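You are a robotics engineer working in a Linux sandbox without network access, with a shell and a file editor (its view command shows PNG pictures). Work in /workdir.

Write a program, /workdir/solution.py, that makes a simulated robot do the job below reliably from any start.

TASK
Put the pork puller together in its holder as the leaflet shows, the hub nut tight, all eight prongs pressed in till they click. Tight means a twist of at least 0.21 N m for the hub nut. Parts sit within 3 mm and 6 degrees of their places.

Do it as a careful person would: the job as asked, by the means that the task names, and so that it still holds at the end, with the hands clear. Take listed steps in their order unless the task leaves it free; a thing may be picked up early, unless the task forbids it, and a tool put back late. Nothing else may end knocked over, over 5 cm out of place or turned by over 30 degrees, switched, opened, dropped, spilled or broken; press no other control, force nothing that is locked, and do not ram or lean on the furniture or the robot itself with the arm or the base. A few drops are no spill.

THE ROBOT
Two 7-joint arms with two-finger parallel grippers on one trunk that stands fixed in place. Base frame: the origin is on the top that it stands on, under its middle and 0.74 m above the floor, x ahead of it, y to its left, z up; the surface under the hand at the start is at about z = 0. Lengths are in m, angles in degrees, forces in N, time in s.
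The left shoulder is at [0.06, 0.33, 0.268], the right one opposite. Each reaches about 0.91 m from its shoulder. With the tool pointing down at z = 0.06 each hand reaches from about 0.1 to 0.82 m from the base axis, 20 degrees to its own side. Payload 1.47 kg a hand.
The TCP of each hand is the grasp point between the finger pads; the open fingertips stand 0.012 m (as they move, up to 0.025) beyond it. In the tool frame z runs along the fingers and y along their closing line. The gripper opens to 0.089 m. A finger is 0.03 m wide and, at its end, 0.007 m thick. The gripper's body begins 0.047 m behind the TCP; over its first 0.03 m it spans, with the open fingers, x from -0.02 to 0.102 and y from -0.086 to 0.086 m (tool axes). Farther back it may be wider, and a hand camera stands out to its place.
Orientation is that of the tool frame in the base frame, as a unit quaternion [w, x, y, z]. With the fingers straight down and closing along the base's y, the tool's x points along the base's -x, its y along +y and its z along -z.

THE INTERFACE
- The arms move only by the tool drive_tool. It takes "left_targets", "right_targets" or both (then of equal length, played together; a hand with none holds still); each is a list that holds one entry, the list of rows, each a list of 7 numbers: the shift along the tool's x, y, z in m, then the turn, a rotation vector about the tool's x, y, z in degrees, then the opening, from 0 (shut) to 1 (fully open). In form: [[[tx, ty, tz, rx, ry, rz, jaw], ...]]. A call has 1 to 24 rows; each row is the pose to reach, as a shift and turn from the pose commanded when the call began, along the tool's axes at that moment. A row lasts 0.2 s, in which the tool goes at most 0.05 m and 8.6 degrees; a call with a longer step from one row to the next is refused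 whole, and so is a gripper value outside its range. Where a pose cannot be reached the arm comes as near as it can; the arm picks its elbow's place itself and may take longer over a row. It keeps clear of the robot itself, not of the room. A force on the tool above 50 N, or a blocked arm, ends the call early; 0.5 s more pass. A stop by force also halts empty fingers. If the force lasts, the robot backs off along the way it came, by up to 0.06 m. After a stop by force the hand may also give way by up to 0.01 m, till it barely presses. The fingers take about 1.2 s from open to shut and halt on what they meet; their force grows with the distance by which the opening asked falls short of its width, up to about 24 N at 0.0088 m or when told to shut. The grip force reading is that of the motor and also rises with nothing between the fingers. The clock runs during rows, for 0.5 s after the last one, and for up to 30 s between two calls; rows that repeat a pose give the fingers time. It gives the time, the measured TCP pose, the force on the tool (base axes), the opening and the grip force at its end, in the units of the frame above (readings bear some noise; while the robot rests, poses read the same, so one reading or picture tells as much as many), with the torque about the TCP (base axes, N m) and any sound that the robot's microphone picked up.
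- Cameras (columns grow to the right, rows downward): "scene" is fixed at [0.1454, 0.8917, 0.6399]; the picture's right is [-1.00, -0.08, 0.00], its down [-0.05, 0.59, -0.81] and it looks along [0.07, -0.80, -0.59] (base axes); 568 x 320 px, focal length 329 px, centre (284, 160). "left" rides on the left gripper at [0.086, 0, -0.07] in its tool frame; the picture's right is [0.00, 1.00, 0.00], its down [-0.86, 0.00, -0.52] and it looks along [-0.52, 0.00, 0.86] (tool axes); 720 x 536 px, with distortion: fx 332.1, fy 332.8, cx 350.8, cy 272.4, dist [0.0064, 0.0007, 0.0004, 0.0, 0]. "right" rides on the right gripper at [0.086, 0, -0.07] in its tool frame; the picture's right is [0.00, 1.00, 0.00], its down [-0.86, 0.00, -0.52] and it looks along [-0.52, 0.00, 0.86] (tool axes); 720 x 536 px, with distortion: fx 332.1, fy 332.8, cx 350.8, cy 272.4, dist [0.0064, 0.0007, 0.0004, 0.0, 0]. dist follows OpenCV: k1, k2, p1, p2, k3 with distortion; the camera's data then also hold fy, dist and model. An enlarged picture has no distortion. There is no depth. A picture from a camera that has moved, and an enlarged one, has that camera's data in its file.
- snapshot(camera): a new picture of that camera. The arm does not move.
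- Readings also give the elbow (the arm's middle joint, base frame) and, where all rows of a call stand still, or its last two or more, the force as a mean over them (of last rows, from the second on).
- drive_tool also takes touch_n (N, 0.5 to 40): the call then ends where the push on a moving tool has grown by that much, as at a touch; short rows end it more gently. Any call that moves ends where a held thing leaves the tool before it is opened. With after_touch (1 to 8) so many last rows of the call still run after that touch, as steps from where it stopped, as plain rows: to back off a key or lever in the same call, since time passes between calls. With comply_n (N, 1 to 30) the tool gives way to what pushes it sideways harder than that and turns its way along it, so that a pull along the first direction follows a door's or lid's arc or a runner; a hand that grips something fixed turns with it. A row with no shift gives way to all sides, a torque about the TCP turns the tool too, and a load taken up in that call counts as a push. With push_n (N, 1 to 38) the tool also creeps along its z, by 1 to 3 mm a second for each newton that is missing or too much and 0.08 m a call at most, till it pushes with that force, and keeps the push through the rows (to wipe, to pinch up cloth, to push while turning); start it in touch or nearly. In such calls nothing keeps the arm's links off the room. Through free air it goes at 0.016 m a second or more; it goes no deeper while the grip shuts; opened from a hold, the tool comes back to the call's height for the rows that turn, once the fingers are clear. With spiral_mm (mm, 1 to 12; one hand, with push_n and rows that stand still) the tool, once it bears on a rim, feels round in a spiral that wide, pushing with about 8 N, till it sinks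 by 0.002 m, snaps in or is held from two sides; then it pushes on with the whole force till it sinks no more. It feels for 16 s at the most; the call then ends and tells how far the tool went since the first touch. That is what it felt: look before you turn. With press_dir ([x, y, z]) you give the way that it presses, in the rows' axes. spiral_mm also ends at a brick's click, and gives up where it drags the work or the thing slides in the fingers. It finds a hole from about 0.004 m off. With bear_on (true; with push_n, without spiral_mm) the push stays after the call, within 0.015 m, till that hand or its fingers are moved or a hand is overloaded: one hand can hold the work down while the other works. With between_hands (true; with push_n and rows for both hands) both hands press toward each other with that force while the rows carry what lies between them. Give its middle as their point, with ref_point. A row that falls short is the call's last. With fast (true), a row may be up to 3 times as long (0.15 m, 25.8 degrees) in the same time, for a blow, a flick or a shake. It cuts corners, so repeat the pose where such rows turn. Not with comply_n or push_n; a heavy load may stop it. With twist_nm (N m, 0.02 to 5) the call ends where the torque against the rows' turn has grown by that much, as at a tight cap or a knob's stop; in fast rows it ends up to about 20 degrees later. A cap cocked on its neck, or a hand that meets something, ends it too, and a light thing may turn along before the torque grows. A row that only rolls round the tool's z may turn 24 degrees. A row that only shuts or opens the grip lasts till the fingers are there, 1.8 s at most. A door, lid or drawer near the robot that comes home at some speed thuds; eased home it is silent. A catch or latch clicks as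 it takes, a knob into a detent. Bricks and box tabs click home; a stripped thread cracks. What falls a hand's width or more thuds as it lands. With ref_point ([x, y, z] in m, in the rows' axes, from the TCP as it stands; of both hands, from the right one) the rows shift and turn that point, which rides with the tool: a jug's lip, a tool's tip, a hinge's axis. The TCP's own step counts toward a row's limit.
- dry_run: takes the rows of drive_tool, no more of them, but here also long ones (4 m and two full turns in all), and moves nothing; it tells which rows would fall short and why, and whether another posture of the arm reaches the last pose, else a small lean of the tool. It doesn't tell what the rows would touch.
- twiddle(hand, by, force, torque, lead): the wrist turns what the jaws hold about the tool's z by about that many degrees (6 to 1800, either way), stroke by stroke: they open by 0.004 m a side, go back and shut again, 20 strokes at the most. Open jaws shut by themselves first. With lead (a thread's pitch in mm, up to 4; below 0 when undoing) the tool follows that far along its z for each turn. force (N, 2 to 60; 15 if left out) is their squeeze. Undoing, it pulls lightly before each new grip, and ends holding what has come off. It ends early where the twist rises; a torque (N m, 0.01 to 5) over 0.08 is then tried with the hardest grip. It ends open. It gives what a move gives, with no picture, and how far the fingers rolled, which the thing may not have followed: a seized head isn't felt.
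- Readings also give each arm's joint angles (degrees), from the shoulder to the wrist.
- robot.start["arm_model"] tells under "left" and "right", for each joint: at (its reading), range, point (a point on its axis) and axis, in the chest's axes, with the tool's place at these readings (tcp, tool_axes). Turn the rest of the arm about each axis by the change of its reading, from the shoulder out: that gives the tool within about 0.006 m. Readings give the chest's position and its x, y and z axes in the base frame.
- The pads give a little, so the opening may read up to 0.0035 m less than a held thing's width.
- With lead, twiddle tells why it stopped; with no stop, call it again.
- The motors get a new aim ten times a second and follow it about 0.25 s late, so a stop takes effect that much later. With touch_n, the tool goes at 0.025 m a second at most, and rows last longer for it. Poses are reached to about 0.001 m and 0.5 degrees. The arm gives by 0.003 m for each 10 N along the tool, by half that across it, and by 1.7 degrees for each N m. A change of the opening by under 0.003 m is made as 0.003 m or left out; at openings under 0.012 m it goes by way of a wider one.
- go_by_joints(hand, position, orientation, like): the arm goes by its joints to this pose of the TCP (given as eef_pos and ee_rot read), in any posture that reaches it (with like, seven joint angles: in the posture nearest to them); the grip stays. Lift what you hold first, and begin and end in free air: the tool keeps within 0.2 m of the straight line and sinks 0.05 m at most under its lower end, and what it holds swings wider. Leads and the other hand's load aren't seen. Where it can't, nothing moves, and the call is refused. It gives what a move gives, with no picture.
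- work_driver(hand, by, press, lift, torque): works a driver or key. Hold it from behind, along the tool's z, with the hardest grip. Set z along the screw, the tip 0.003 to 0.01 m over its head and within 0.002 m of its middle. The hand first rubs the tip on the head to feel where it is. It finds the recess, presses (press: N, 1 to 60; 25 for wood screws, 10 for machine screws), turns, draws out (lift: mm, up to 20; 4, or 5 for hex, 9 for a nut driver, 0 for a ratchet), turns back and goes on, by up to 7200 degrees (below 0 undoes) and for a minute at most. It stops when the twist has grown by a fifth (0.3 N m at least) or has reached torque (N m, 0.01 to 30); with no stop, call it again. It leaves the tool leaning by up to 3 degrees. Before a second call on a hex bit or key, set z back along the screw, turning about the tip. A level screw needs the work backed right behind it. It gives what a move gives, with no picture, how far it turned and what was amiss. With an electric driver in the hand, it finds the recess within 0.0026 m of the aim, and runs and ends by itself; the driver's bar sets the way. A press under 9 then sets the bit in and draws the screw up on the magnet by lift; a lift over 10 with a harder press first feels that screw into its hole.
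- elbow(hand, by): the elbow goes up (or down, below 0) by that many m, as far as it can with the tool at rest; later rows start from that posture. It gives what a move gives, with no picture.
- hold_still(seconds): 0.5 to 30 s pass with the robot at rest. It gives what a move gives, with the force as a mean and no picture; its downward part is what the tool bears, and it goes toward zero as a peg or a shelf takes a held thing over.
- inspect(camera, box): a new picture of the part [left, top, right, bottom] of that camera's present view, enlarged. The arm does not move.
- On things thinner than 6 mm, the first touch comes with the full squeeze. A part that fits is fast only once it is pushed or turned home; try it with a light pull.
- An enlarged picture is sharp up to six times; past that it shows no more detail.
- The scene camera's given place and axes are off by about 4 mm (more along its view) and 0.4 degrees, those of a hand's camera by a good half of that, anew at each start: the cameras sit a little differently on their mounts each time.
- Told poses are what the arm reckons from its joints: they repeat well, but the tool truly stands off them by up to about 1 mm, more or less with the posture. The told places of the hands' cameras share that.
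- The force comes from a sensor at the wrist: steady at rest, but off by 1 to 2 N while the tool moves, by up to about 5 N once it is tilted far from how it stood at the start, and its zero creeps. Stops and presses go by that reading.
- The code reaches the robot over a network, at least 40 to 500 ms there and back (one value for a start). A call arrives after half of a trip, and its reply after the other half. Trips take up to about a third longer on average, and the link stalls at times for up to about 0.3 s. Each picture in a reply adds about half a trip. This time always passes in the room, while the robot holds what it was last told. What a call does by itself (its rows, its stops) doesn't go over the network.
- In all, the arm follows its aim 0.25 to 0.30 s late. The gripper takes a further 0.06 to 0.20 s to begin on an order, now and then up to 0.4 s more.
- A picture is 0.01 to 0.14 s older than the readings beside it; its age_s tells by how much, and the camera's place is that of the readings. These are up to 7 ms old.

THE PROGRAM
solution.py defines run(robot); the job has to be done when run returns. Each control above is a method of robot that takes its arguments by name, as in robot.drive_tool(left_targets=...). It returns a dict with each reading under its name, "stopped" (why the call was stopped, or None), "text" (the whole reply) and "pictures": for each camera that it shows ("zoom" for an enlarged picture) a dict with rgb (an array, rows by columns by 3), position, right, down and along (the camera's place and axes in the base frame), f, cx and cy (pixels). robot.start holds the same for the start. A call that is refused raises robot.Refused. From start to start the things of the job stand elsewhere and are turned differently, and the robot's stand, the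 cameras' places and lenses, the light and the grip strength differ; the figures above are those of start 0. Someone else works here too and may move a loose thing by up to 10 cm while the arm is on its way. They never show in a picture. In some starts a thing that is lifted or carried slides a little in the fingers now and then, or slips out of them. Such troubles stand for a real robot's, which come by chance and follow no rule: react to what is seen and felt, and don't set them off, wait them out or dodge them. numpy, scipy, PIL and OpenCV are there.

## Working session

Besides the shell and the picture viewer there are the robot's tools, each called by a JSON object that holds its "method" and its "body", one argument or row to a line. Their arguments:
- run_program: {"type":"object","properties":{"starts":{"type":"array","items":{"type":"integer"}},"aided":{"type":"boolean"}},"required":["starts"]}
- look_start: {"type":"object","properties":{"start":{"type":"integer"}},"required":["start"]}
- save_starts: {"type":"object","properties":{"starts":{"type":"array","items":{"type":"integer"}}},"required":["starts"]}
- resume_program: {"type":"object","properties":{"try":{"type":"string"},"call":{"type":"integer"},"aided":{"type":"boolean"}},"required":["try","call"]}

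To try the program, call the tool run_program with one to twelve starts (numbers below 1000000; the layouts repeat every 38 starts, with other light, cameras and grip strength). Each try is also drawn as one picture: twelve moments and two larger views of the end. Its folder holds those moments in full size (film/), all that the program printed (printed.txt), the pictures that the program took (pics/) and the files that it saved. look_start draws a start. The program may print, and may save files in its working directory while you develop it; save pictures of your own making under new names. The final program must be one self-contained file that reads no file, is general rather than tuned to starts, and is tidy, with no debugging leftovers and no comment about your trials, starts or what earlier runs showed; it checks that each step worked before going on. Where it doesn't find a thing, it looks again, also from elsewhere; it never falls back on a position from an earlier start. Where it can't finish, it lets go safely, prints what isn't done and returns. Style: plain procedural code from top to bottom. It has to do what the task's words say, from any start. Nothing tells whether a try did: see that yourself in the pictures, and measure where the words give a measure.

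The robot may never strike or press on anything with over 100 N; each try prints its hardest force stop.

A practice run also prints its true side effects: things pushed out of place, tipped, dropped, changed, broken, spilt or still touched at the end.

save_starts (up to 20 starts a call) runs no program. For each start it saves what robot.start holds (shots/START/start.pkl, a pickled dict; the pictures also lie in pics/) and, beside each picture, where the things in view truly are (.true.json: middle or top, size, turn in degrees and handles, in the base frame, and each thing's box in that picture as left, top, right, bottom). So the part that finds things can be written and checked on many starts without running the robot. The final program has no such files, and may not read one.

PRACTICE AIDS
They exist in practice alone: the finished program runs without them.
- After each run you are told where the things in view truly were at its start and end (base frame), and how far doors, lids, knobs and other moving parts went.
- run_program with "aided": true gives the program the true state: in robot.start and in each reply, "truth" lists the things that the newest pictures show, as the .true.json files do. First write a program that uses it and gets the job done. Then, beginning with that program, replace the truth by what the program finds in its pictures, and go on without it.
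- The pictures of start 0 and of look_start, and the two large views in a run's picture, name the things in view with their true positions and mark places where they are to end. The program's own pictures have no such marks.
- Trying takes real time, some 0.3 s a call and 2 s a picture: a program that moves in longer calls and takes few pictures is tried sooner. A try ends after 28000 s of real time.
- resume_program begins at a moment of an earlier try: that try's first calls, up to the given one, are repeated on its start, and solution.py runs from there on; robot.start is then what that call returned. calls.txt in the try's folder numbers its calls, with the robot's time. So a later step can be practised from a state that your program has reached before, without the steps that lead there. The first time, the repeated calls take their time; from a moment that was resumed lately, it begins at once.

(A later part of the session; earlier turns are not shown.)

```bash
cd /workdir; sed -n 420,897p src/f_task.py
```

```text
    hand, shifts = plan.hand, way_out(plan.tool[1], tilt_of(job.poses[name]) > 30)
    set_fingers(hand, plan.opening)
    travel(hand, (plan.tool[0] + shifts[1], plan.tool[1]))
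    spot_part(hand, name, 12)
    tool = chain(job.poses[name], plan.on_part)
    if pick_costs(name, hand, stacked([tool]), hand_skin(plan.opening, plan.width), 1.6 * MM)[0] == np.inf:
        raise Setback(f'the {name} needs another grip')
    near, far = ((tool[0] + shift, tool[1]) for shift in shifts)
    trim(hand, far, to_base(far, 0.02 * UP))
    try:
        if not drive(hand, [near, tool], touch_n=4):
            raise mishap(f'the fingers did not get down to the {name}')
        shut_on(name, plan)
        drive(hand, [near], touch_n=15)
        if opening_of(hand) < job.width - 1.5 * MM:
            set_back(hand)
            note_loss(name, job.poses.pop(name), job.origin[0])
            raise mishap(f'the {name} slid through the fingers')
        drive(hand, [far], touch_n=15)
    except Setback:
        set_fingers(hand, plan.opening)
        for pose in (near, far):
            drive(hand, [pose], touch_n=6)
        raise


def set_back(hand):
    """Lowers the held part, which is over the place that it came from, till it rests, and lets go."""
    name = job.held
    drive(hand, [chain(job.origin, inverse(job.grip))], touch_n=3)
    job.held, job.poses[name] = None, job.origin
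    set_fingers(hand, job.opening)


def put_back(hand):
    travel(hand, raised(chain(job.origin, inverse(job.grip)), 0.05))
    set_back(hand)
    drive(hand, [raised(job.aim[hand], 0.05)])


def free_spot(name, hand):
    """A place on the table in easy reach and near where the held part was, with room all round."""
    spots = np.array([(x, y, 0.02) for x in np.arange(0.18, 0.46, 0.02) for y in np.arange(-0.6, 0.61, 0.02)])
    spots = spots[length(spots - BASES[hand]) < 0.55]
    gaps = [distance(shape, to_local(pose, spots)) for shape, pose in bodies()]
    gaps += [length(spots - place) - 0.12 for place in (*BASES.values(), job.poses['holder'][0])]
    size = max(radius_of(name), height_of(name) / 2)
    merit = np.minimum(np.min(gaps, axis=0) - size, 0.1) - 0.1 * length(spots - job.origin[0])
    return spots[merit.argmax()]


def lay_aside(hand):
    """Sets the held part down on a free place; if it is to lie, then pointing away from the arm where that can be."""
    name = job.held
    spot, flat = free_spot(name, hand), laid_flat(name, job.origin)
    flat, lying = (flat[0] - ends_of(name, flat).mean(0) * [1, 1, 0], flat[1]), tilt_of(flat) > 45
    flat = spun(flat, lying * (heading(flat[1][2]) - heading(-job.grip[1][2])))
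    lift = max(2.5 * MM - lowest_finger(chain(flat, inverse(job.grip)), job.width), 0)
    places = [chain(standing(*spot[:2], lift, yaw), flat) for yaw in range(0, 360, 15)]
    askew = np.array([wrap(heading(place[1][:, 2]) - heading(spot - BASES[hand])) for place in places])
    best = choose_place(hand, places, job.opening, lying * (askew / 30) ** 2) if lying or name in COLOURS else None
    if best is not None:
        job.origin = places[best]
    log(f'aside {name} to {show(job.origin)} axis {job.origin[1][:, 2]} no {best} lift {lift / MM:.1f}')  #D
    put_back(hand)
    job.poses[name] = raised(job.origin, -lift * (best is not None))


def move_aside(name):
    if not job.held:
        plan = choose_grip(name)
        if plan is None:
            raise Setback(f'no way to reach the {name}')
        take(name, plan)
    spot_held(job.hand, held_view(job.hand))
    lay_aside(job.hand)


def hemmed_in(name):
    """Tells whether it would be much harder to get at the part once those before it are on the holder."""
    real = dict(job.poses)
    for earlier in STEPS[:STEPS.index(name)]:
        job.poses[earlier] = seat_of(earlier)
    seat = seat_of(name)
    later, job.poses = grip_plans(name, seat), real
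    now = grip_plans(name, seat)
    return not later or bool(now) and later[0].cost > now[0].cost + 7


def make_room(name):
    """Moves the part aside if the growing stack would hem it in."""
    if not job.held and name not in job.poses:
        find_stray(name)
    if job.held or hemmed_in(name):
        move_aside(name)


# ---------------------------------------------------------------- putting a part in

def pad_frame(tool, part):
    """A frame in the middle of where the pads bear on the part, with z along the part and y across the fingers."""
    axis = to_local(tool, np.linspace(*ends_of(job.held, part), 80))
    outside = distance([block((-16, 16), (-9, 9), (-5, 25))], axis)
    across, along = tool[1][:, 1], part[1][:, 2]
    return to_base(tool, axis[outside <= outside.min()].mean(0)), np.c_[np.cross(across, along), across, along]


def spot_held(hand, view):
    """Measures how the held part now sits in the fingers. It may have slid down or swung, unless held by its ends."""
    name, tool = job.held, measured(hand)
    if abs(job.grip[1][1, 2]) > 0.7:
        return
    part, twist = chain(tool, job.grip), 3 * (name == 'disc')
    pads, lay = pad_frame(tool, part), tilt_of(job.origin) > 30
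    pose, merit = fit([view], SHAPES[name], part, [1.2, 0.8, 1.2, 0.5, 1, twist], [2, 1.5, 2, 0, 2, twist], pads, bodies())
    tries = [(raised(part, -slide * MM), [0.4, 0.8, 3, 0.5, 2, twist], [0, 1.5, 8, 0, 8, twist]) for slide in (6, 20, 34)]
    if lay or merit < FAR_MERIT:
        tries += [(shifted(part, np.array([0, 0, 0, 0, swing, 0]), pads), [1.5, 0.8, 3, 0.5, 3, twist], [0, 1.5, 5, 0, 3, twist])
                  for swing in range(-48, 49, 6)]
    others = [fit([view], SHAPES[name], start, spread, search, (pads[0], pad_frame(tool, start)[1]), bodies())
              for start, spread, search in tries]
    if max(map(merit_of, others)) > max(merit + 0.08, 0.4):
        pose, merit = max(others, key=merit_of)
    log_slide(part, pose, pads, merit)  #D
    if merit > FAR_MERIT:
        job.grip = chain(inverse(tool), pose)


def spot_square(hand, view):
    """Measures how the square end of the held shaft is turned."""
    part = chain(measured(hand), job.grip)
    seen, merit = fit_roll([view], 'shaft', part, bodies())
    if merit > fit([view], SHAPES['shaft'], part, [0.5, 0.5, 0, 0, 0, 0], None, part, bodies())[1] + 0.02:
        roll = yaw_of(chain(inverse(part), seen))
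        job.grip, job.origin = spun(job.grip, roll), spun(job.origin, roll)
        log(f'   roll {roll:.1f}')  #D


def held_view(hand, points=()):
    name, part = job.held, chain(measured(hand), job.grip)
    return close_view(hand, [*ends_of(name, part), *points], max(radius_of(name) + 2 * MM, 0.025))


def spot_seat(hand, view, name):
    """Measures the holder, the shaft's tip or the disc anew, whichever is to take the part."""
    base = 'holder' if name == 'shaft' else 'disc' if name in PRONGS else 'shaft'
    others = bodies([base]) + [(SHAPES[name], chain(measured(hand), job.grip))]
    frame = (seat_of(name)[0] + UP * GRIPS[name].entry, np.eye(3))
    spread = [1.5, 1.5, 0.7, 0, 0, 0.2] if base == 'holder' else [1.5, 1.5, 0.7, 0.3, 0.3, 1.5 * (base == 'disc')]
    pose, merit = fit([view], SHAPES[base], job.poses[base], spread, [3, 3, 0, 0, 0, 0], frame, others)
    if base != 'disc':
        if merit > NEAR_MERIT:
            job.poses[base] = pose
        return
    if merit < NEAR_MERIT:
        pose, merit = max((fit([view], SHAPES[base], spun(job.poses[base], yaw), [2, 2, 0.7, 0, 0, 5], [3, 3, 0, 0, 0, 6],
                               others=others) for yaw in range(-40, 41, 10)), key=merit_of)
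    if merit < NEAR_MERIT:
        raise Setback(f'the socket for the {name} cannot be made out')
    set_disc(pose)


def push(hand, force, shifts=np.zeros((5, 3)), **options):
    """Pushes straight down with the force while the tool goes through the shifts."""
    axes = job.aim[hand][1]
    rows = [[*np.round(shift @ axes, 6).tolist(), 0, 0, 0, job.jaw[hand]] for shift in shifts]
    note_reply(job.robot.drive_tool(**{hand + '_targets': [rows]}, push_n=force, press_dir=(-UP @ axes).tolist(), **options))
    log(f'   push {force} {show(measured(hand))} F{job.reading[hand + "_ft_force"]} {job.heard}')  #D
    job.aim[hand] = measured(hand)
    check_hold(hand)


def feel_for_hole(hand):
    """Feels round under a light push; tells whether the held part is then in a hole."""
    push(hand, 6, spiral_mm=3)
    return clicked() or 'two sides' in (job.reading['stopped'] or '')


def clicked():
    return any('snap' in sound or 'click' in sound for sound in job.heard)


def press_home(hand, forces):
    """Presses on a prong, harder and harder and rocking it a little, till it clicks; then eases off.

    Under load the arm bends away from its base, so it is led toward the base by as much.
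    """
    inward = (BASES[hand] - job.aim[hand][0]) * [1, 1, 0]
    lead = 0.17 * MM * np.outer([0.25, 0.5, 0.75, 1, 1], inward / length(inward))
    loops = [(*around(1.2 * MM * (1 + k // 8), 45 * k), 0) for k in range(16)] + [(0, 0, 0)] * 2
    last = 0
    for force in forces:
        if not clicked():
            push(hand, force, lead * (force - last))
            last = force
        if not clicked():
            push(hand, force, np.array(loops))
    push(hand, 1, -lead * last)


def set_upright(name, hand):
    """Leads a clicked prong back to its place over the holder, since the shaft tilts and turns in its play."""
    holder, disc = job.poses['holder'], job.poses['disc']
    askew = wrap(yaw_of(disc) - yaw_of(holder), 90)
    set_disc(standing(*holder[0][:2], disc[0][2], yaw_of(disc) - askew * (abs(askew) < 5)))
    shift = (seat_of(name)[0] - chain(measured(hand), job.grip)[0]) * [1, 1, 0]
    log(f'   upright {shift / MM}')  #D
    if length(shift) < 5 * MM:
        drive(hand, [(job.aim[hand][0] + shift, job.aim[hand][1])])


def put(name, hand):
    """Carries the held part to its place, sets it in, and lets go.

    The guard slides the last bit by itself, as the hand would meet the shaft's tip.
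    """
    rule, short = GRIPS[name], 24 * MM if name == 'guard' else 0
    unsure = name == 'shaft' and name in job.lost

    def tool_at(height):
        return chain(chain(seat_of(name), standing(0, 0, height, spin)), inverse(job.grip))

    def is_in():
        depth = rule.entry - to_local(seat_of(name), chain(measured(hand), job.grip)[0])[2]
        log(f'   depth {depth / MM:.1f} of {rule.entry / MM:.1f}')  #D
        return depth > max(rule.entry - short - 6 * MM, 5 * MM)

    view = held_view(hand, [chain(measured(hand), job.grip)[0] - 0.03 * UP])
    spot_held(hand, view)
    if unsure:
        spot_square(hand, view)
    spins = range(0, 360, 90 if name in KEYED else 15)
    best = choose_place(hand, [spun(seat_of(name), spin) for spin in spins], rule.release)
    if best is None:
        lay_aside(hand)
        raise Setback(f'the {name} cannot be put in as it is held')
    spin = spins[best]
    travel(hand, tool_at(rule.entry + 0.03))
    for twist in (0, 6, -12):
        mouth = seat_of(name)[0] + UP * rule.entry
        view = held_view(hand, [mouth])
        spot_held(hand, view)
        if name not in ('guard', 'disc'):
            spot_seat(hand, view, name)
        spin += twist * unsure
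        log_truth('above', hand, name)  #D
        trim(hand, tool_at(rule.entry + 4 * MM), mouth)
        drive(hand, [tool_at(short or -2 * MM)], touch_n=4)
        if not is_in():
            feel_for_hole(hand)
        if is_in() and name in PRONGS:
            press_home(hand, [15])
        if is_in() and (name not in PRONGS or clicked() or feel_for_hole(hand)):
            break
        drive(hand, [tool_at(rule.entry + 0.03)])
    else:
        if tilt_of(job.origin) > 30:
            lay_aside(hand)
        raise mishap(f'the {name} does not go in')
    if job.reading[hand + '_ft_force'][2] > 4:
        push(hand, 1)
    if name in PRONGS and clicked():
        set_upright(name, hand)
    job.held, job.poses[name] = None, seat_of(name)
    set_fingers(hand, rule.release)
    top = job.poses[name][0][2] + max(height_of(name), rule.entry)
    drive(hand, [raised(job.aim[hand], top + 0.012 - lowest_finger(job.aim[hand], rule.release))])


def measure_seated(name, hand, heights=(0,)):
    """Measures a placed part, trying it so many mm higher; returns its pose, or None if it isn't there."""
    pose = job.poses[name]
    ends = to_base(pose, [0 * UP, (height_of(name) + max(heights) * MM) * UP])
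    view = close_view(hand, ends, max(radius_of(name) + 2 * MM, 0.03))
    spin = 3 * (name == 'disc')
    seen, merit = max((fit([view], SHAPES[name], raised(pose, height * MM), [0.5, 0.5, 3, 0.5, 0.5, spin],
                           [0, 0, 8, 0, 0, spin], others=bodies([name])) for height in heights), key=merit_of)
    log_truth('placed', hand, name)  #D
    return seen if merit > NEAR_MERIT else None


def check_seat(name, hand):
    """Makes sure that the part is down on its seat; if it hangs above that, it is to be taken again."""
    seen = measure_seated(name, hand, (0, 14, 28))
    if seen is None:
        lose(name)
    if seen[0][2] > SEATS[name] + 3 * MM:
        job.poses[name] = seen
        raise Setback(f'the {name} has not gone down to its seat')
    if name == 'disc':
        job.poses[name] = standing(*job.poses[name][0], yaw_of(seen))


def fell_into_place(name):
    """Tells whether a part that was lost has come to rest in its seat, and notes it there if so."""
    pose, seat = job.poses[name], seat_of(name)
    off, askew = pose[0] - seat[0], name == 'disc' and abs(wrap(yaw_of(pose) - yaw_of(seat), 90)) > 3
    if length(off[:2]) > 4 * MM or off[2] > 5 * MM or tilt_of(pose) > 10 or askew:
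        return False
    job.poses[name] = standing(*seat[0], yaw_of(pose)) if name == 'disc' else seat
    return True


# ---------------------------------------------------------------- making it fast

def onto_nut(hand):
    """Brings the open fingers round the nut, upright and with the wrist in the middle of its range."""
    def tool_at(height):
        return arm_pose(hand, [*arm_terms(hand, raised(chain(job.poses['nut'], tool_on('nut', 0, GRIPS['nut'].lows[0])), height))[:5], 0])

    set_fingers(hand, GRIPS['nut'].release)
    travel(hand, tool_at(0.025))
    seen = measure_seated('nut', hand)
    if seen is None:
        lose('nut')
    job.poses['nut'] = standing(*seen[0])
    trim(hand, tool_at(0.025), seen[0] + 0.025 * UP)
    if not drive(hand, [tool_at(0)], touch_n=4):
        raise Setback('the fingers did not get down to the nut')


def off_nut(hand):
    job.aim[hand] = measured(hand)
    set_fingers(hand, GRIPS['nut'].release)
    drive(hand, [raised(job.aim[hand], 0.03)])


def stands_twist(hand):
    """Turns the nut on with the hardest grip, and tells whether it stands a good deal more than is asked."""
    set_fingers(hand, 0)
    rows = [[0, 0, 0, 0, 0, 1.5 * k, 0] for k in range(1, 25)]
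    note_reply(job.robot.drive_tool(**{hand + '_targets': [rows]}, twist_nm=0.26))
    return 'torque grew' in (job.reading['stopped'] or '')


def tighten(hand):
    """Runs the nut down and tightens it. Where it binds before it is down, it is backed off and started again."""
    stopped = False
    for _ in range(9):
        onto_nut(hand)
        down = job.poses['nut'][0][2] < NUT_DOWN + 2 * MM
        if stopped and down and stands_twist(hand):
            off_nut(hand)
            return
        if stopped and not down:
            note_reply(job.robot.twiddle(hand=hand, by=-200, force=24, lead=-1.25))
            stopped = False
        else:
            note_reply(job.robot.twiddle(hand=hand, by=1800, force=15, torque=0.3, lead=1.25))
            stopped = bool(job.reading['stopped'])
        log('   twiddle ' + job.reading['text'].split('fingers rolled')[-1].replace('\n', ' ') + show(measured(hand)))  #D
        off_nut(hand)
    raise Setback('the nut does not get tight')


def press_tip(name, hand):
    """Presses a prong that stands in its socket home with the shut fingertips."""
    top = to_base(job.poses[name], UP * height_of(name))
    goal = top + 0.025 * UP, arm_pose(hand, arm_terms(hand, measured(hand)) * [1, 1, 1, 0, 0, 1])[1]
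    travel(hand, raised(goal, 0.015))
    set_fingers(hand, 0)
    trim(hand, raised(goal, 0.008), top + 0.008 * UP)
    if drive(hand, [raised(goal, -0.004)], touch_n=3):
        lose(name)
    press_home(hand, [18, 26, 34])
    drive(hand, [raised(job.aim[hand], 0.02)])
    if not clicked():
        raise Setback(f'the {name} did not click')


# ---------------------------------------------------------------- the job

def pick_up(name):
    """Takes the part so that it can be put in; if it rests badly for that, moves it aside first."""
    for _ in range(2):
        plan = choose_grip(name, seat_of(name))
        if plan is None and name in ('sleeve', 'nut') and tilt_of(job.poses[name]) > 70:
            job.poses[name] = flipped(name, job.poses[name])
            plan = choose_grip(name, seat_of(name))
        if plan:
            take(name, plan)
            return
        move_aside(name)
    raise Setback(f'no way to put in the {name}')


def fit_part(name):
    """Does what is left to do for the part."""
    if name not in job.placed and not job.held:
        if name not in job.poses and name in job.racked:
            find_things(['rack'])
        if name not in job.poses:
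            find_stray(name)
        if not fell_into_place(name):
            job.heard = []
            pick_up(name)
    if job.held:
        put(name, job.hand)
        if name not in PRONGS:
            check_seat(name, job.hand)
    job.placed.append(name)
    job.mishaps = []
    if name == 'nut':
        tighten(job.hand)
    if name in PRONGS and not clicked():
        press_tip(name, job.hand)


def get_ready():
    for hand in BASES:
        drive(hand, [raised(job.aim[hand], 0.38 - job.aim[hand][0][2])])
    for hand in BASES:
        reset_arm(hand)
    find_things(FURNITURE + LOOSE_PARTS)
    for hand in ('right', 'left'):
        if hand not in job.calibrated:
            calibrate(hand)


def back_off():
    """Lets go of anything but the part that is being carried, and lifts the hand."""
    hand = job.hand
    if not job.held and job.jaw[hand] == 0:
        set_fingers(hand, opening_of(hand) + 0.012)
    job.aim[hand] = measured(hand)
    drive(hand, [raised(job.aim[hand], np.clip(0.37 - job.aim[hand][0][2], 0, 0.06))], touch_n=10)


def persist(tries, action, *arguments):
    """Does the action, afresh after each setback; tells whether it came through."""
    for attempt in range(tries):
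        try:
            if attempt:
                back_off()
            action(*arguments)
            return True
        except (Setback, job.robot.Refused) as trouble:
            print(f'Setback: {trouble}')
            log(f'SETBACK {trouble}')  #D
    return False


def leave():
    """Puts back what may still be held, and takes both hands clear."""
    if job.held:
        put_back(job.hand)
    back_off()
    for hand in sorted(BASES, key=lambda hand: hand != job.hand):
        park(hand)


def begin(robot):
    job.robot, job.reading, job.heard, job.mishaps = robot, robot.start, [], []
    job.poses, job.racked, job.calibrated, job.placed = {}, list(RACK_PLACES), [], []
    job.held, job.hand, job.goal, job.lost = None, 'left', None, {}
    job.offset = {hand: np.zeros(3) for hand in BASES}
    job.mount_error = {hand: standing(0, 0) for hand in BASES}
    job.jaw = {hand: 1 for hand in BASES}
    job.aim = {hand: measured(hand) for hand in BASES}
    job.camera = {}
    for hand in BASES:
        picture = robot.start['pictures'][hand]
        job.camera[hand] = (chain(inverse(measured(hand)), told_camera(picture)), picture['f'],
                            (picture['cx'], picture['cy']), np.array(picture['rgb'].shape[1::-1]))


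def run(robot):
    begin(robot)
    undone = list(STEPS)
    undone = [name for name in undone if name not in job.placed]  #D
    if persist(3, get_ready):
        for name in ('sleeve', 'disc', 'nut'):
            persist(4, make_room, name)
        while undone and persist(10, fit_part, undone[0]):
            undone.pop(0)
    if not persist(3, leave):
        print('Not done: taking the hands clear')
    print('Not done: ' + ', '.join(undone) if undone else 'The pork puller is together: nut tight, eight prongs clicked in.')
```

```bash
cd /workdir; cat src/e_move.py
```

```text
# ---------------------------------------------------------------- the robot

job = SimpleNamespace()
FULL_OPENING = 0.0888
SHOULDER = 0.268
PACE = 0.04
OUTWARD = {'left': 1, 'right': -1}
RESTING_JOINTS = [-45, -11, 0, 105, 0, 85, 0]


class Setback(Exception):
    """A step went wrong in a way that a fresh attempt may mend."""


def measured(hand):
    w, x, y, z = job.reading[hand + '_ee_rot']
    return job.reading[hand + '_eef_pos'] + job.offset[hand], Rotation.from_quat([x, y, z, w]).as_matrix()


def opening_of(hand):
    return job.reading[hand + '_opening']


def raised(pose, height):
    return pose[0] + UP * height, pose[1]


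def note_reply(reply):
    job.reading = reply
    job.heard += [line for line in reply['text'].split('\n') if line.startswith('heard')]
    log_reply(reply)  #D


def note_loss(name, pose, place):
    """Notes where a lost part last stood, and where to look for it: all over, the nearest places first and twice."""
    spots = [place * [1, 1, 0], job.poses['holder'][0] + 0.01 * UP]
    spots += [np.array([x, y, 0]) for x in (0.14, 0.36, 0.58) for y in np.arange(-0.55, 0.56, 0.22)]
    places = [(spot, []) for spot in sorted(spots, key=lambda spot: length((spot - place)[:2]))]
    job.lost[name] = pose, places[:9] + places[:4] + places[9:]


def check_hold(hand):
    name = job.held
    if name and hand == job.hand and opening_of(hand) < max(job.width - 8 * MM, job.width / 2):
        job.held, place = None, chain(measured(hand), job.grip)[0]
        back = (job.origin[0] - place) * [1, 1, 0]
        note_loss(name, job.origin, place + unit(back) * min(length(back), 0.04))
        raise Setback(f'the {name} slipped out of the fingers')


def mishap(trouble):
    """A setback that counts against the pose in which the hand last set to work."""
    job.mishaps.append(job.goal)
    return Setback(trouble)


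def rows_for(hand, poses):
    steps = [chain(inverse(job.aim[hand]), pose) for pose in poses]
    return {hand + '_targets': [[[*np.round([*shift, *turn_of(axes)], 6).tolist(), job.jaw[hand]] for shift, axes in steps]]}


def in_rows(last, path):
    """The path with poses put in, so that no step is longer than a row may be."""
    stops = []
    for pose in path:
        shift, spin = pose[0] - last[0], turn_of(pose[1] @ last[1].T)
        count = int(max(length(shift) / PACE, length(spin) / 8)) + 1
        stops += [(last[0] + shift * k / count, turn(spin * k / count) @ last[1]) for k in range(1, count + 1)]
        last = pose
    return stops


def drive(hand, path, **options):
    """Moves the tool along straight lines through the poses. Tells whether it came to the end."""
    while path:
        path = in_rows(job.aim[hand], path)
        stops, path = path[:24], path[24:]
        note_reply(job.robot.drive_tool(**rows_for(hand, stops), **options))
        aim, real = stops[-1], measured(hand)
        error, twist = real[0] - aim[0], turn_of(real[1] @ aim[1].T)
        arrived = not job.reading['stopped'] and length(error) < 6 * MM and length(twist) < 3
        log_drive(hand, aim, error, twist, len(stops), options)  #D
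        share = 0.5 if arrived else 1
        job.aim[hand] = aim[0] + share * error, turn(share * twist) @ aim[1]
        check_hold(hand)
        if not arrived:
            return False
    return True


def trim(hand, pose, point):
    """Drives to the pose, and again till the tool's point that matters is well in place."""
    for _ in range(4):
        drive(hand, [pose], touch_n=8)
        if job.reading['stopped'] or length((to_base(measured(hand), to_local(pose, point)) - point)[:2]) < 0.45 * MM:
            break


def set_fingers(hand, opening):
    job.jaw[hand] = min(opening / FULL_OPENING, 1)
    if abs(opening_of(hand) - opening) > 2 * MM:
        note_reply(job.robot.drive_tool(**rows_for(hand, [job.aim[hand]])))


def told_camera(picture):
    left, _, right = np.linalg.svd(np.array([picture['right'], picture['down'], picture['along']]).T)
    return np.array(picture['position']), left @ right


def make_view(hand, picture):
    position, axes = told_camera(picture)
    return prepare(SimpleNamespace(
        rgb=picture['rgb'], pose=chain((position + job.offset[hand], axes), job.mount_error[hand]),
        focal=np.array([picture['f'], picture.get('fy', picture['f'])]), bulge=picture.get('dist', [0])[0],
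        centre=np.array([picture['cx'], picture['cy']]) - 0.5,
        screens=[(finger_shape(opening_of(hand)), measured(hand))]))


def wide_view(hand):
    return make_view(hand, job.robot.snapshot(camera=hand)['pictures'][hand])


def with_colours(view):
    view.masks = colour_masks(view)
    return view


def close_view(hand, points, margin):
    """An enlarged picture of the points with a margin (m) around them."""
    mount, focal, centre, size = job.camera[hand]
    local = to_local(chain(measured(hand), mount), np.reshape(points, (-1, 3)))
    pixels, reach = local[:, :2] / local[:, 2:] * focal + centre, margin / local[:, 2:] * focal
    low, high = np.clip((pixels - reach).min(0), 0, size), np.clip((pixels + reach).max(0), 0, size)
    finest = max(1 / 6, 0.2 * MM * focal / local[:, 2].min())
    half = size / 2 * min(max(*((high - low) / size), finest), 0.95)
    middle = np.clip((low + high) / 2, half, size - half)
    box = [int(value) for value in (*(middle - half), *(middle + half))]
    return make_view(hand, job.robot.inspect(camera=hand, box=box)['pictures']['zoom'])


# ---------------------------------------------------------------- keeping clear

ROOMY = 0.025


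def hand_skin(opening, width=None):
    fingers = finger_shape(opening, width)
    return np.vstack([skin(fingers[:2], 3 * MM), skin(fingers[2:] + HAND_BODY, 9 * MM)])


def lowest_finger(pose, opening):
    return to_base(pose, skin(finger_shape(opening), 0.05))[:, 2].min()


def obstacles(hand, without=()):
    """All that the hand has to keep off: shape, pose and the least gap to leave."""
    other = 'left' if hand == 'right' else 'right'
    origin = standing(0, 0)
    found = [([block((-2000, 2000), (-2000, 2000), (-100, 0))], origin, 2 * MM),
             ([block((720, 2000), (-2000, 2000), (0, 2000))], origin, 10 * MM),
             (ARM_BASE, standing(*BASES[hand]), 6 * MM), (MAST, origin, 6 * MM),
             (ARM_BASE + IDLE_ARM, standing(*BASES[other]), 6 * MM)]
    for name, pose in job.poses.items():
        if name == 'leaflet':
            found.append(([block((-210, 210), (0, 120), (0, 322))], pose, 4 * MM))
        elif name not in without:
            found.append((SHAPES[name], pose, 2 * MM))
    return found


def eaves(without):
    """The space under the guard and the disc, from which there is no way straight up."""
    return [([turned([(radius_of(name) / MM, -200), (radius_of(name) / MM, 5)])], pose, 2 * MM)
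            for name, pose in job.poses.items() if name in ('guard', 'disc') and name != without and pose[0][2] > 0.07]


def stacked(poses):
    """Many poses as one pair of arrays."""
    return np.array([pose[0] for pose in poses]), np.array([pose[1] for pose in poses])


def dot(first, second):
    return (first * second).sum(-1)


def arm_posture(hand, poses):
    """With the elbow upright: what the joints have to spare at each pose, as a gap, and points along wrist and forearm."""
    (places, axes), shoulder = poses, BASES[hand] + UP * SHOULDER
    along = axes[:, :, 2]
    forearm = places - 0.247 * along - shoulder
    for _ in range(6):
        hinge = unit(np.cross(forearm, along))
        offset = np.cross(hinge, along)
        wrist = places - 0.247 * along + 0.076 * offset
        span, out = length(wrist - shoulder), unit(wrist - shoulder)
        level = unit(np.cross(UP, out))
        slope = np.arccos(np.clip((span ** 2 + 0.351 ** 2 - 0.298 ** 2) / (2 * span * 0.351), -1, 1))[:, None] + 0.2225
        forearm = np.cos(slope) * out + np.sin(slope) * np.cross(level, out)
    twist, bend, roll = np.degrees(np.arccos(np.clip(
        [dot(level, hinge), dot(forearm, along), -dot(offset, axes[:, :, 0])], -1, 1)))
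    spare = [span - 0.15, 0.635 - span, (120 - twist) * MM / 2, (bend - 8) * MM, (150 - bend) * MM, (155 - roll) * MM / 4]
    balls = [places - along * k for k in (0.19, 0.25)] + [wrist - forearm * k for k in (0, 0.06, 0.12, 0.18)]
    return np.min(spare, axis=0), np.stack(balls, 1)


def gaps_left(poses, points, things):
    """For the points at each pose and for each obstacle, the gap that is left beyond its least gap, up to ROOMY.

    The points are taken in clusters, and only those clusters are looked into that may hold the nearest.
    """
    points = points[np.lexsort(np.floor(points / 0.03).T)]
    clusters = np.pad(points, ((0, -len(points) % 40), (0, 0)), 'edge').reshape(-1, 40, 3)
    middles = clusters.mean(1)
    sizes, gaps = length(clusters - middles[:, None]).max(1), np.full((len(things), len(poses[0])), ROOMY)
    for row, (shape, place, least) in zip(gaps, things):
        places, axes = to_local(place, poses[0])[:, None], poses[1].transpose(0, 2, 1) @ place[1]
        near = np.flatnonzero(distance(shape, places[:, 0]) < length(points).max() + ROOMY + least)
        rough = distance(shape, middles @ axes[near] + places[near]) - least
        k, cluster = np.nonzero(rough - sizes < np.minimum((rough + sizes).min(1, keepdims=True), ROOMY))
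        np.minimum.at(row, near[k], distance(shape, clusters[cluster] @ axes[near[k]] + places[near[k]]).min(1) - least)
    return gaps.T


def spare_room(hand, poses, points, things):
    """For each pose and obstacle, the gap that hand and arm leave beyond its least gap; last, the same for the joints."""
    joints, balls = arm_posture(hand, poses)
    room = gaps_left(poses, points, things)
    for column, (shape, place, least) in zip(room.T, things):
        if shape is not ARM_BASE:
            column[:] = np.minimum(column, distance(shape, to_local(place, balls)).min(1) - 0.055 - least)
    return np.c_[room, np.minimum(joints, ROOMY)]


def arm_terms(hand, pose):
    """The pose as bearing and radius about the arm's base, height, the tool's swing (two values) and its roll."""
    away = pose[0] - BASES[hand]
    axes = turn(-UP * heading(away)) @ pose[1] * [1, -1, -1]
    pivot = np.cross(UP, axes[:, 2])
    swing = pivot / max(length(pivot), 1e-9) * tilt_of((None, axes))
    return np.array([heading(away), length(away[:2]), away[2], *swing[:2], heading((turn(-swing) @ axes)[:, 0])])


def arm_pose(hand, terms):
    bearing, radius, height, swing_x, swing_y, roll = terms
    axes = turn(UP * bearing) @ turn([swing_x, swing_y, 0]) @ turn(UP * roll) * [1, -1, -1]
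    return BASES[hand] + (*around(radius, bearing), height), axes


def route(hand, goal, height):
    """Poses that rise to the height, swing round the arm's base and come down to the goal."""
    ends = [arm_terms(hand, job.aim[hand]), arm_terms(hand, goal)]
    wound = job.reading[hand + '_joint angles'][6] * OUTWARD[hand]
    ends[0][5] = wound + wrap(ends[0][5] - wound)
    tops = [np.array([bearing, max(radius, min(0.1 + 0.7 * height, 0.22)) if height > z else radius, max(height, z), *rest])
            for bearing, radius, z, *rest in ends]
    corners, poses = [ends[0], *tops, ends[1]], []
    for first, second in zip(corners, corners[1:]):
        change = abs(second - first)
        way = length([np.radians(change[0]) * max(first[1], second[1]), *change[1:3]])
        count = int(np.ceil(max(way / PACE, (change[0] + length(change[3:])) / 8) * 1.05))
        poses += [arm_pose(hand, first + (second - first) * k / count) for k in range(1, count + 1)]
    return poses or [goal]


def clear_route(hand, goal):
    """The lowest route on which the hand and what it holds pass all that is in the way."""
    things, points = obstacles(hand), hand_skin(opening_of(hand))
    if job.held:
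        points = np.vstack([points, to_base(job.grip, skin(SHAPES[job.held], 9 * MM))])
    ends = stacked([job.aim[hand], goal])
    at_ends, best, best_slack = spare_room(hand, ends, points, things), None, -np.inf
    for height in np.arange(min(*ends[0][:, 2], 0.4), 0.45, 0.02):
        path = route(hand, goal, height)
        away = length(stacked(path)[0][:, None] - ends[0])
        need = np.minimum((at_ends - 2 * MM + 0.1 * away[..., None]).min(1), [0.02] * len(things) + [0])
        slack = (spare_room(hand, stacked(path), points, things) - need).min()
        if slack > best_slack:
            best, best_slack = path, slack
        if slack >= 0:
            break
    log(f'travel {hand} to {goal[0].round(3)} top {max(p[0][2] for p in best):.3f} slack {best_slack / MM:.1f}')  #D
    return best


def in_reach(hand, goal):
    """Asks the robot whether the hand can come down to the goal, and a little beyond."""
    path = route(hand, raised(goal, 0.05), max(goal[0][2] + 0.06, 0.25))
    path = path[::-(len(path) // 23 + 1)][::-1] + [raised(goal, -3 * MM)]
    return 'fall short' not in job.robot.dry_run(**rows_for(hand, path))['text']


def travel(hand, goal):
    """Takes the hand to the goal. An elbow that has sagged is set upright, an arm that is stuck high up is unwound."""
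    job.goal = hand, goal
    for attempt in range(3):
        arrived = drive(hand, clear_route(hand, goal))
        if not arrived and job.reading['stopped']:
            break
        if not arrived and attempt == 1 and job.aim[hand][0][2] > 0.24:
            reset_arm(hand)
        elif not arrived or abs(job.reading[hand + '_joint angles'][2]) > 30:
            note_reply(job.robot.elbow(hand=hand, by=0.2))
        if arrived:
            return
    raise mishap(f'the {hand} hand did not get where it was sent')


def lookout(hand, bearing):
    """A high pose with the camera looking straight down."""
    return arm_pose(hand, [bearing * OUTWARD[hand], 0.29, 0.37, 0, -31, 0])


def resting(hand, bearing=45):
    """A high, upright pose with the elbow above the shoulder."""
    return arm_pose(hand, [bearing * OUTWARD[hand], 0.42, 0.37, 0, 0, 0])


def reset_arm(hand):
    """From high up, brings the arm to its resting pose in its plain posture."""
    position, axes = resting(hand)
    x, y, z, w = Rotation.from_matrix(axes).as_quat()
    note_reply(job.robot.go_by_joints(hand=hand, position=position.tolist(), orientation=[w, x, y, z], like=RESTING_JOINTS))
    job.aim[hand] = measured(hand)


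def park(hand):
    if length(job.aim[hand][0] - resting(hand)[0]) > 0.02:
        travel(hand, resting(hand))
        if np.abs(np.subtract(job.reading[hand + '_joint angles'], RESTING_JOINTS)).max() > 15:
            reset_arm(hand)


def use(hand):
    """Parks the other arm, so that this one has the table to itself."""
    park('left' if hand == 'right' else 'right')
    job.hand = hand
```

```bash
cd /workdir; cat dev/hooks.py; ls dev; ls runs 2>/dev/null | tail -15; ls
```

```text
# ==== development only
import pickle, time, os
np.set_printoptions(precision=2, suppress=True, linewidth=170)
DBG = SimpleNamespace(n=0, f=open('log.txt', 'w'), truth=[], pics=0, calls=0, dumps=0, resume=None, drop=[], last=None, seed=0, searches=0, span=(0.05, 1), skip=False)
TNAME = dict(shaft='drive shaft', guard='splash guard', sleeve='spacer sleeve', disc='prong disc', nut='hub nut')
def log(s):
    DBG.f.write(f"[{job.reading['time_s']:.0f}] {s}\n"); DBG.f.flush()
_print = print
def print(s, *a):
    if not s.startswith('Setback'): _print(s, *a)
def show(p): return f"({p[0][0]*1e3:.1f} {p[0][1]*1e3:.1f} {p[0][2]*1e3:.1f} y{yaw_of(p):.1f} t{tilt_of(p):.1f})"
def log_reply(r):
    for l in r['text'].split('\n'):
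        if l.startswith(('heard', 'stopped')) and 'as much as was asked' not in l: log('   ! ' + l[:200])
def log_drive(hand, aim, error, twist, n, options):
    r = job.reading
    log(f"      . {hand[0]} n{n} {show(measured(hand))} err {error*1e3} {twist} F{np.array(r[hand+'_ft_force'])} o{opening_of(hand)*1e3:.1f} J{np.array(r[hand+'_joint angles']).astype(int)} {'STOP' if r['stopped'] else ''}")
def log_slide(old, new, frame, merit):
    d = (to_base(new, to_local(old, frame[0])) - frame[0]) @ frame[1]
    log(f"   slide {d*1e3} {turn_of(new[1] @ old[1].T) @ frame[1]} q{merit:.2f}")
def plan_text(name, plan):
    t = chain(inverse(job.poses[name]), plan.tool); j = arm_posture(plan.hand, stacked([plan.tool, plan.at_seat]))[0]
    return f"cost {plan.cost:.1f} {plan.hand} w{plan.width/MM:.0f} o{plan.opening/MM:.0f} lean {np.degrees(np.arccos(np.clip(-t[1][2,2],-1,1)))*-np.sign(t[1][2,0]):.0f} at {(t[0]+t[1][:,2]*0.025)[2]/MM:.0f} tilt {180-tilt_of(plan.tool):.0f}"
def log_plan(name, seat, plan, count, n): log(f'plan {name} {"seat" if seat else "aside"} {plan_text(name, plan)} no {count} of {n}')
def log_truth(tag, hand, name):
    mine = chain(measured(hand), job.grip) if job.held else job.poses[name]
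    c = to_base(mine, UP * height_of(name) / 2)
    T = [t for t in DBG.truth if t['name'] == TNAME.get(name, name[:-2])]
    if T:
        t = min(T, key=lambda t: length(c - t['centre']))
        log(f"   truth {tag} {name}: mine-true {(c - t['centre'])*1e3} yaw {yaw_of(mine):.1f}/{t['yaw']} tilt {tilt_of(mine):.1f}/{t['tilt']}")
_make_view, _fit, _run = make_view, fit, run
def make_view(hand, picture):
    v = _make_view(hand, picture); DBG.pics += 1; v.index = DBG.pics
    cv2.imwrite(f'view{v.index:03d}.png', v.rgb[..., ::-1])
    pickle.dump({k: getattr(v, k) for k in ('pose', 'focal', 'bulge', 'centre', 'screens')}, open(f'view{v.index:03d}.pkl', 'wb'))
    return v
def fit(views, shape, pose, spread, search=None, frame=None, others=()):
    p, q = _fit(views, shape, pose, spread, search, frame, others)
    if not hasattr(views[0], 'masks'):
        name = next((k for k, s in SHAPES.items() if s is shape), 'rack+'); DBG.n += 1
        log(f"   fit#{DBG.n} v{views[0].index} {name} {show(p)} moved {(p[0]-pose[0])*1e3} q{q:.2f}")
        pickle.dump(dict(view=views[0].index, name=name, args=(shape, pose, spread, search, frame, others), result=(p, q)), open(f'fit{DBG.n:03d}.pkl', 'wb'))
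    return p, q
class Spy:
    def __init__(s, r): s.r = r; s.start = r.start; s.Refused = r.Refused
    def __getattr__(s, k):
        def call(**kw):
            DBG.calls += 1
            out = getattr(s.r, k)(**kw)
            if k in ('inspect', 'snapshot') and out.get('truth'):
                t = out['truth']; DBG.truth = t['things'] if isinstance(t, dict) else t
            return out
        return call
def dump(tag):
    DBG.dumps += 1
    state = {k: v for k, v in vars(job).items() if k not in ('robot', 'reading')}
    state['reading'] = {k: v for k, v in job.reading.items() if k not in ('pictures', 'truth')}
    pickle.dump((DBG.calls, state), open(f'state{DBG.dumps:02d}.pkl', 'wb'))
    log(f'=== {tag} state{DBG.dumps:02d} call {DBG.calls}')
_fit_part, _begin = fit_part, begin
class Enough(Exception): pass
def fit_part(name):
    if DBG.last and STEPS.index(name) > STEPS.index(DBG.last): raise Enough
    dump(name); _fit_part(name)
def log_search(name, views, place):
    DBG.searches += 1
    pickle.dump(dict(name=name, views=[v.index for v in views], place=place, poses=job.poses, last=job.lost[name][0], seat=seat_of(name), truth=DBG.truth), open(f'search{DBG.searches:02d}.pkl', 'wb'))
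    log(f'search{DBG.searches:02d} {name} round {place/MM} views {[v.index for v in views]} truth ' + str([(np.array(t['centre'])/MM, t['tilt'], t['yaw']) for t in DBG.truth if t['name'] == TNAME.get(name, name[:-2])
        and all(length(ends_of(o, p).mean(0) - t['centre']) > 0.009 for o, p in job.poses.items() if o in PRONGS)]))
_travel = travel
def travel(hand, goal):
    if job.held in DBG.drop:
        DBG.drop.remove(job.held)
        rng = np.random.default_rng(DBG.seed + STEPS.index(job.held) * 10007 + int(abs(job.robot.start['left_eef_pos'][0]) * 1e4))
        path = in_rows(job.aim[hand], clear_route(hand, goal))
        k = int(rng.uniform(*DBG.span) * len(path))
        if k > 18: drive(hand, path[:k - 18]); path, k = path[k - 18:], 18
        rows = rows_for(hand, in_rows(job.aim[hand], path)[:k + 3])
        for row in rows[hand + '_targets'][0][k:]: row[6] = (job.width + 0.012) / FULL_OPENING
        note_reply(job.robot.drive_tool(**rows)); job.aim[hand] = measured(hand)
        log(f'DROP {job.held} at row {k} of {len(path)} {show(measured(hand))}')
        drive_rows = rows_for(hand, [job.aim[hand]]); note_reply(job.robot.drive_tool(**drive_rows))
        check_hold(hand)
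    _travel(hand, goal)
def begin(robot):
    if DBG.resume is None: return _begin(robot)
    import base64
    DBG.calls, state = pickle.loads(base64.b64decode(DBG.resume))
    job.goal, job.lost = None, {}
    vars(job).update(state); job.robot = robot
    job.mishaps = [m for m in job.mishaps if len(m) == 2]
_get_ready = get_ready
def get_ready():
    if DBG.resume is None: _get_ready()
_make_room = make_room
def make_room(name):
    if DBG.resume is None: _make_room(name)
_persist, _note_loss = persist, note_loss
def note_loss(name, pose, place):
    _note_loss(name, pose, place)
    if DBG.skip: del job.lost[name][1][6:]
def persist(tries, action, *arguments):
    if not (DBG.skip and action is fit_part and arguments[0] in PRONGS): return _persist(tries, action, *arguments)
    ok = _persist(5, action, *arguments)
    log(f'OUTCOME {arguments[0]} {"ok" if ok else "GAVE UP"}')
    if not ok and job.held: _persist(2, lay_aside, job.hand)
    return True
def run(robot):
    t = time.time()
    try: _run(Spy(robot))
    except Enough: leave()
    except Exception as e:
        import traceback; log('CRASH ' + traceback.format_exc()); print('CRASH', repr(e))
    finally: log(f'end real {time.time()-t:.0f}s cpu {time.process_time():.0f}s')
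base.py
build.sh
bundle.py
d1.py
d2.py
d3.py
d4.py
d5.py
d6.py
dims.py
drops.py
ed.py
holder0.py
holder1.py
holders.json
holders.py
hooks.py
kin.py
lg.sh
lib.py
lint.py
lost.py
m0.png
m1.png
m2.png
mont.py
p1.py
p2.py
plans.py
planstats.py
pr.sh
probe1.py
res.sh
showfit.py
stest.py
surveytest.py
sv.py
sview.py
vis0.py
x_reach.py
035_start143
035_start147
036_start119
036_start136
036_start142
037_start153
037_start155
037_start158
037_start161
037_start166
037_start172
037_start179
037_start182
037_start186
037_start187
dev
pics
runs
shots
solution.py
src
start0
```

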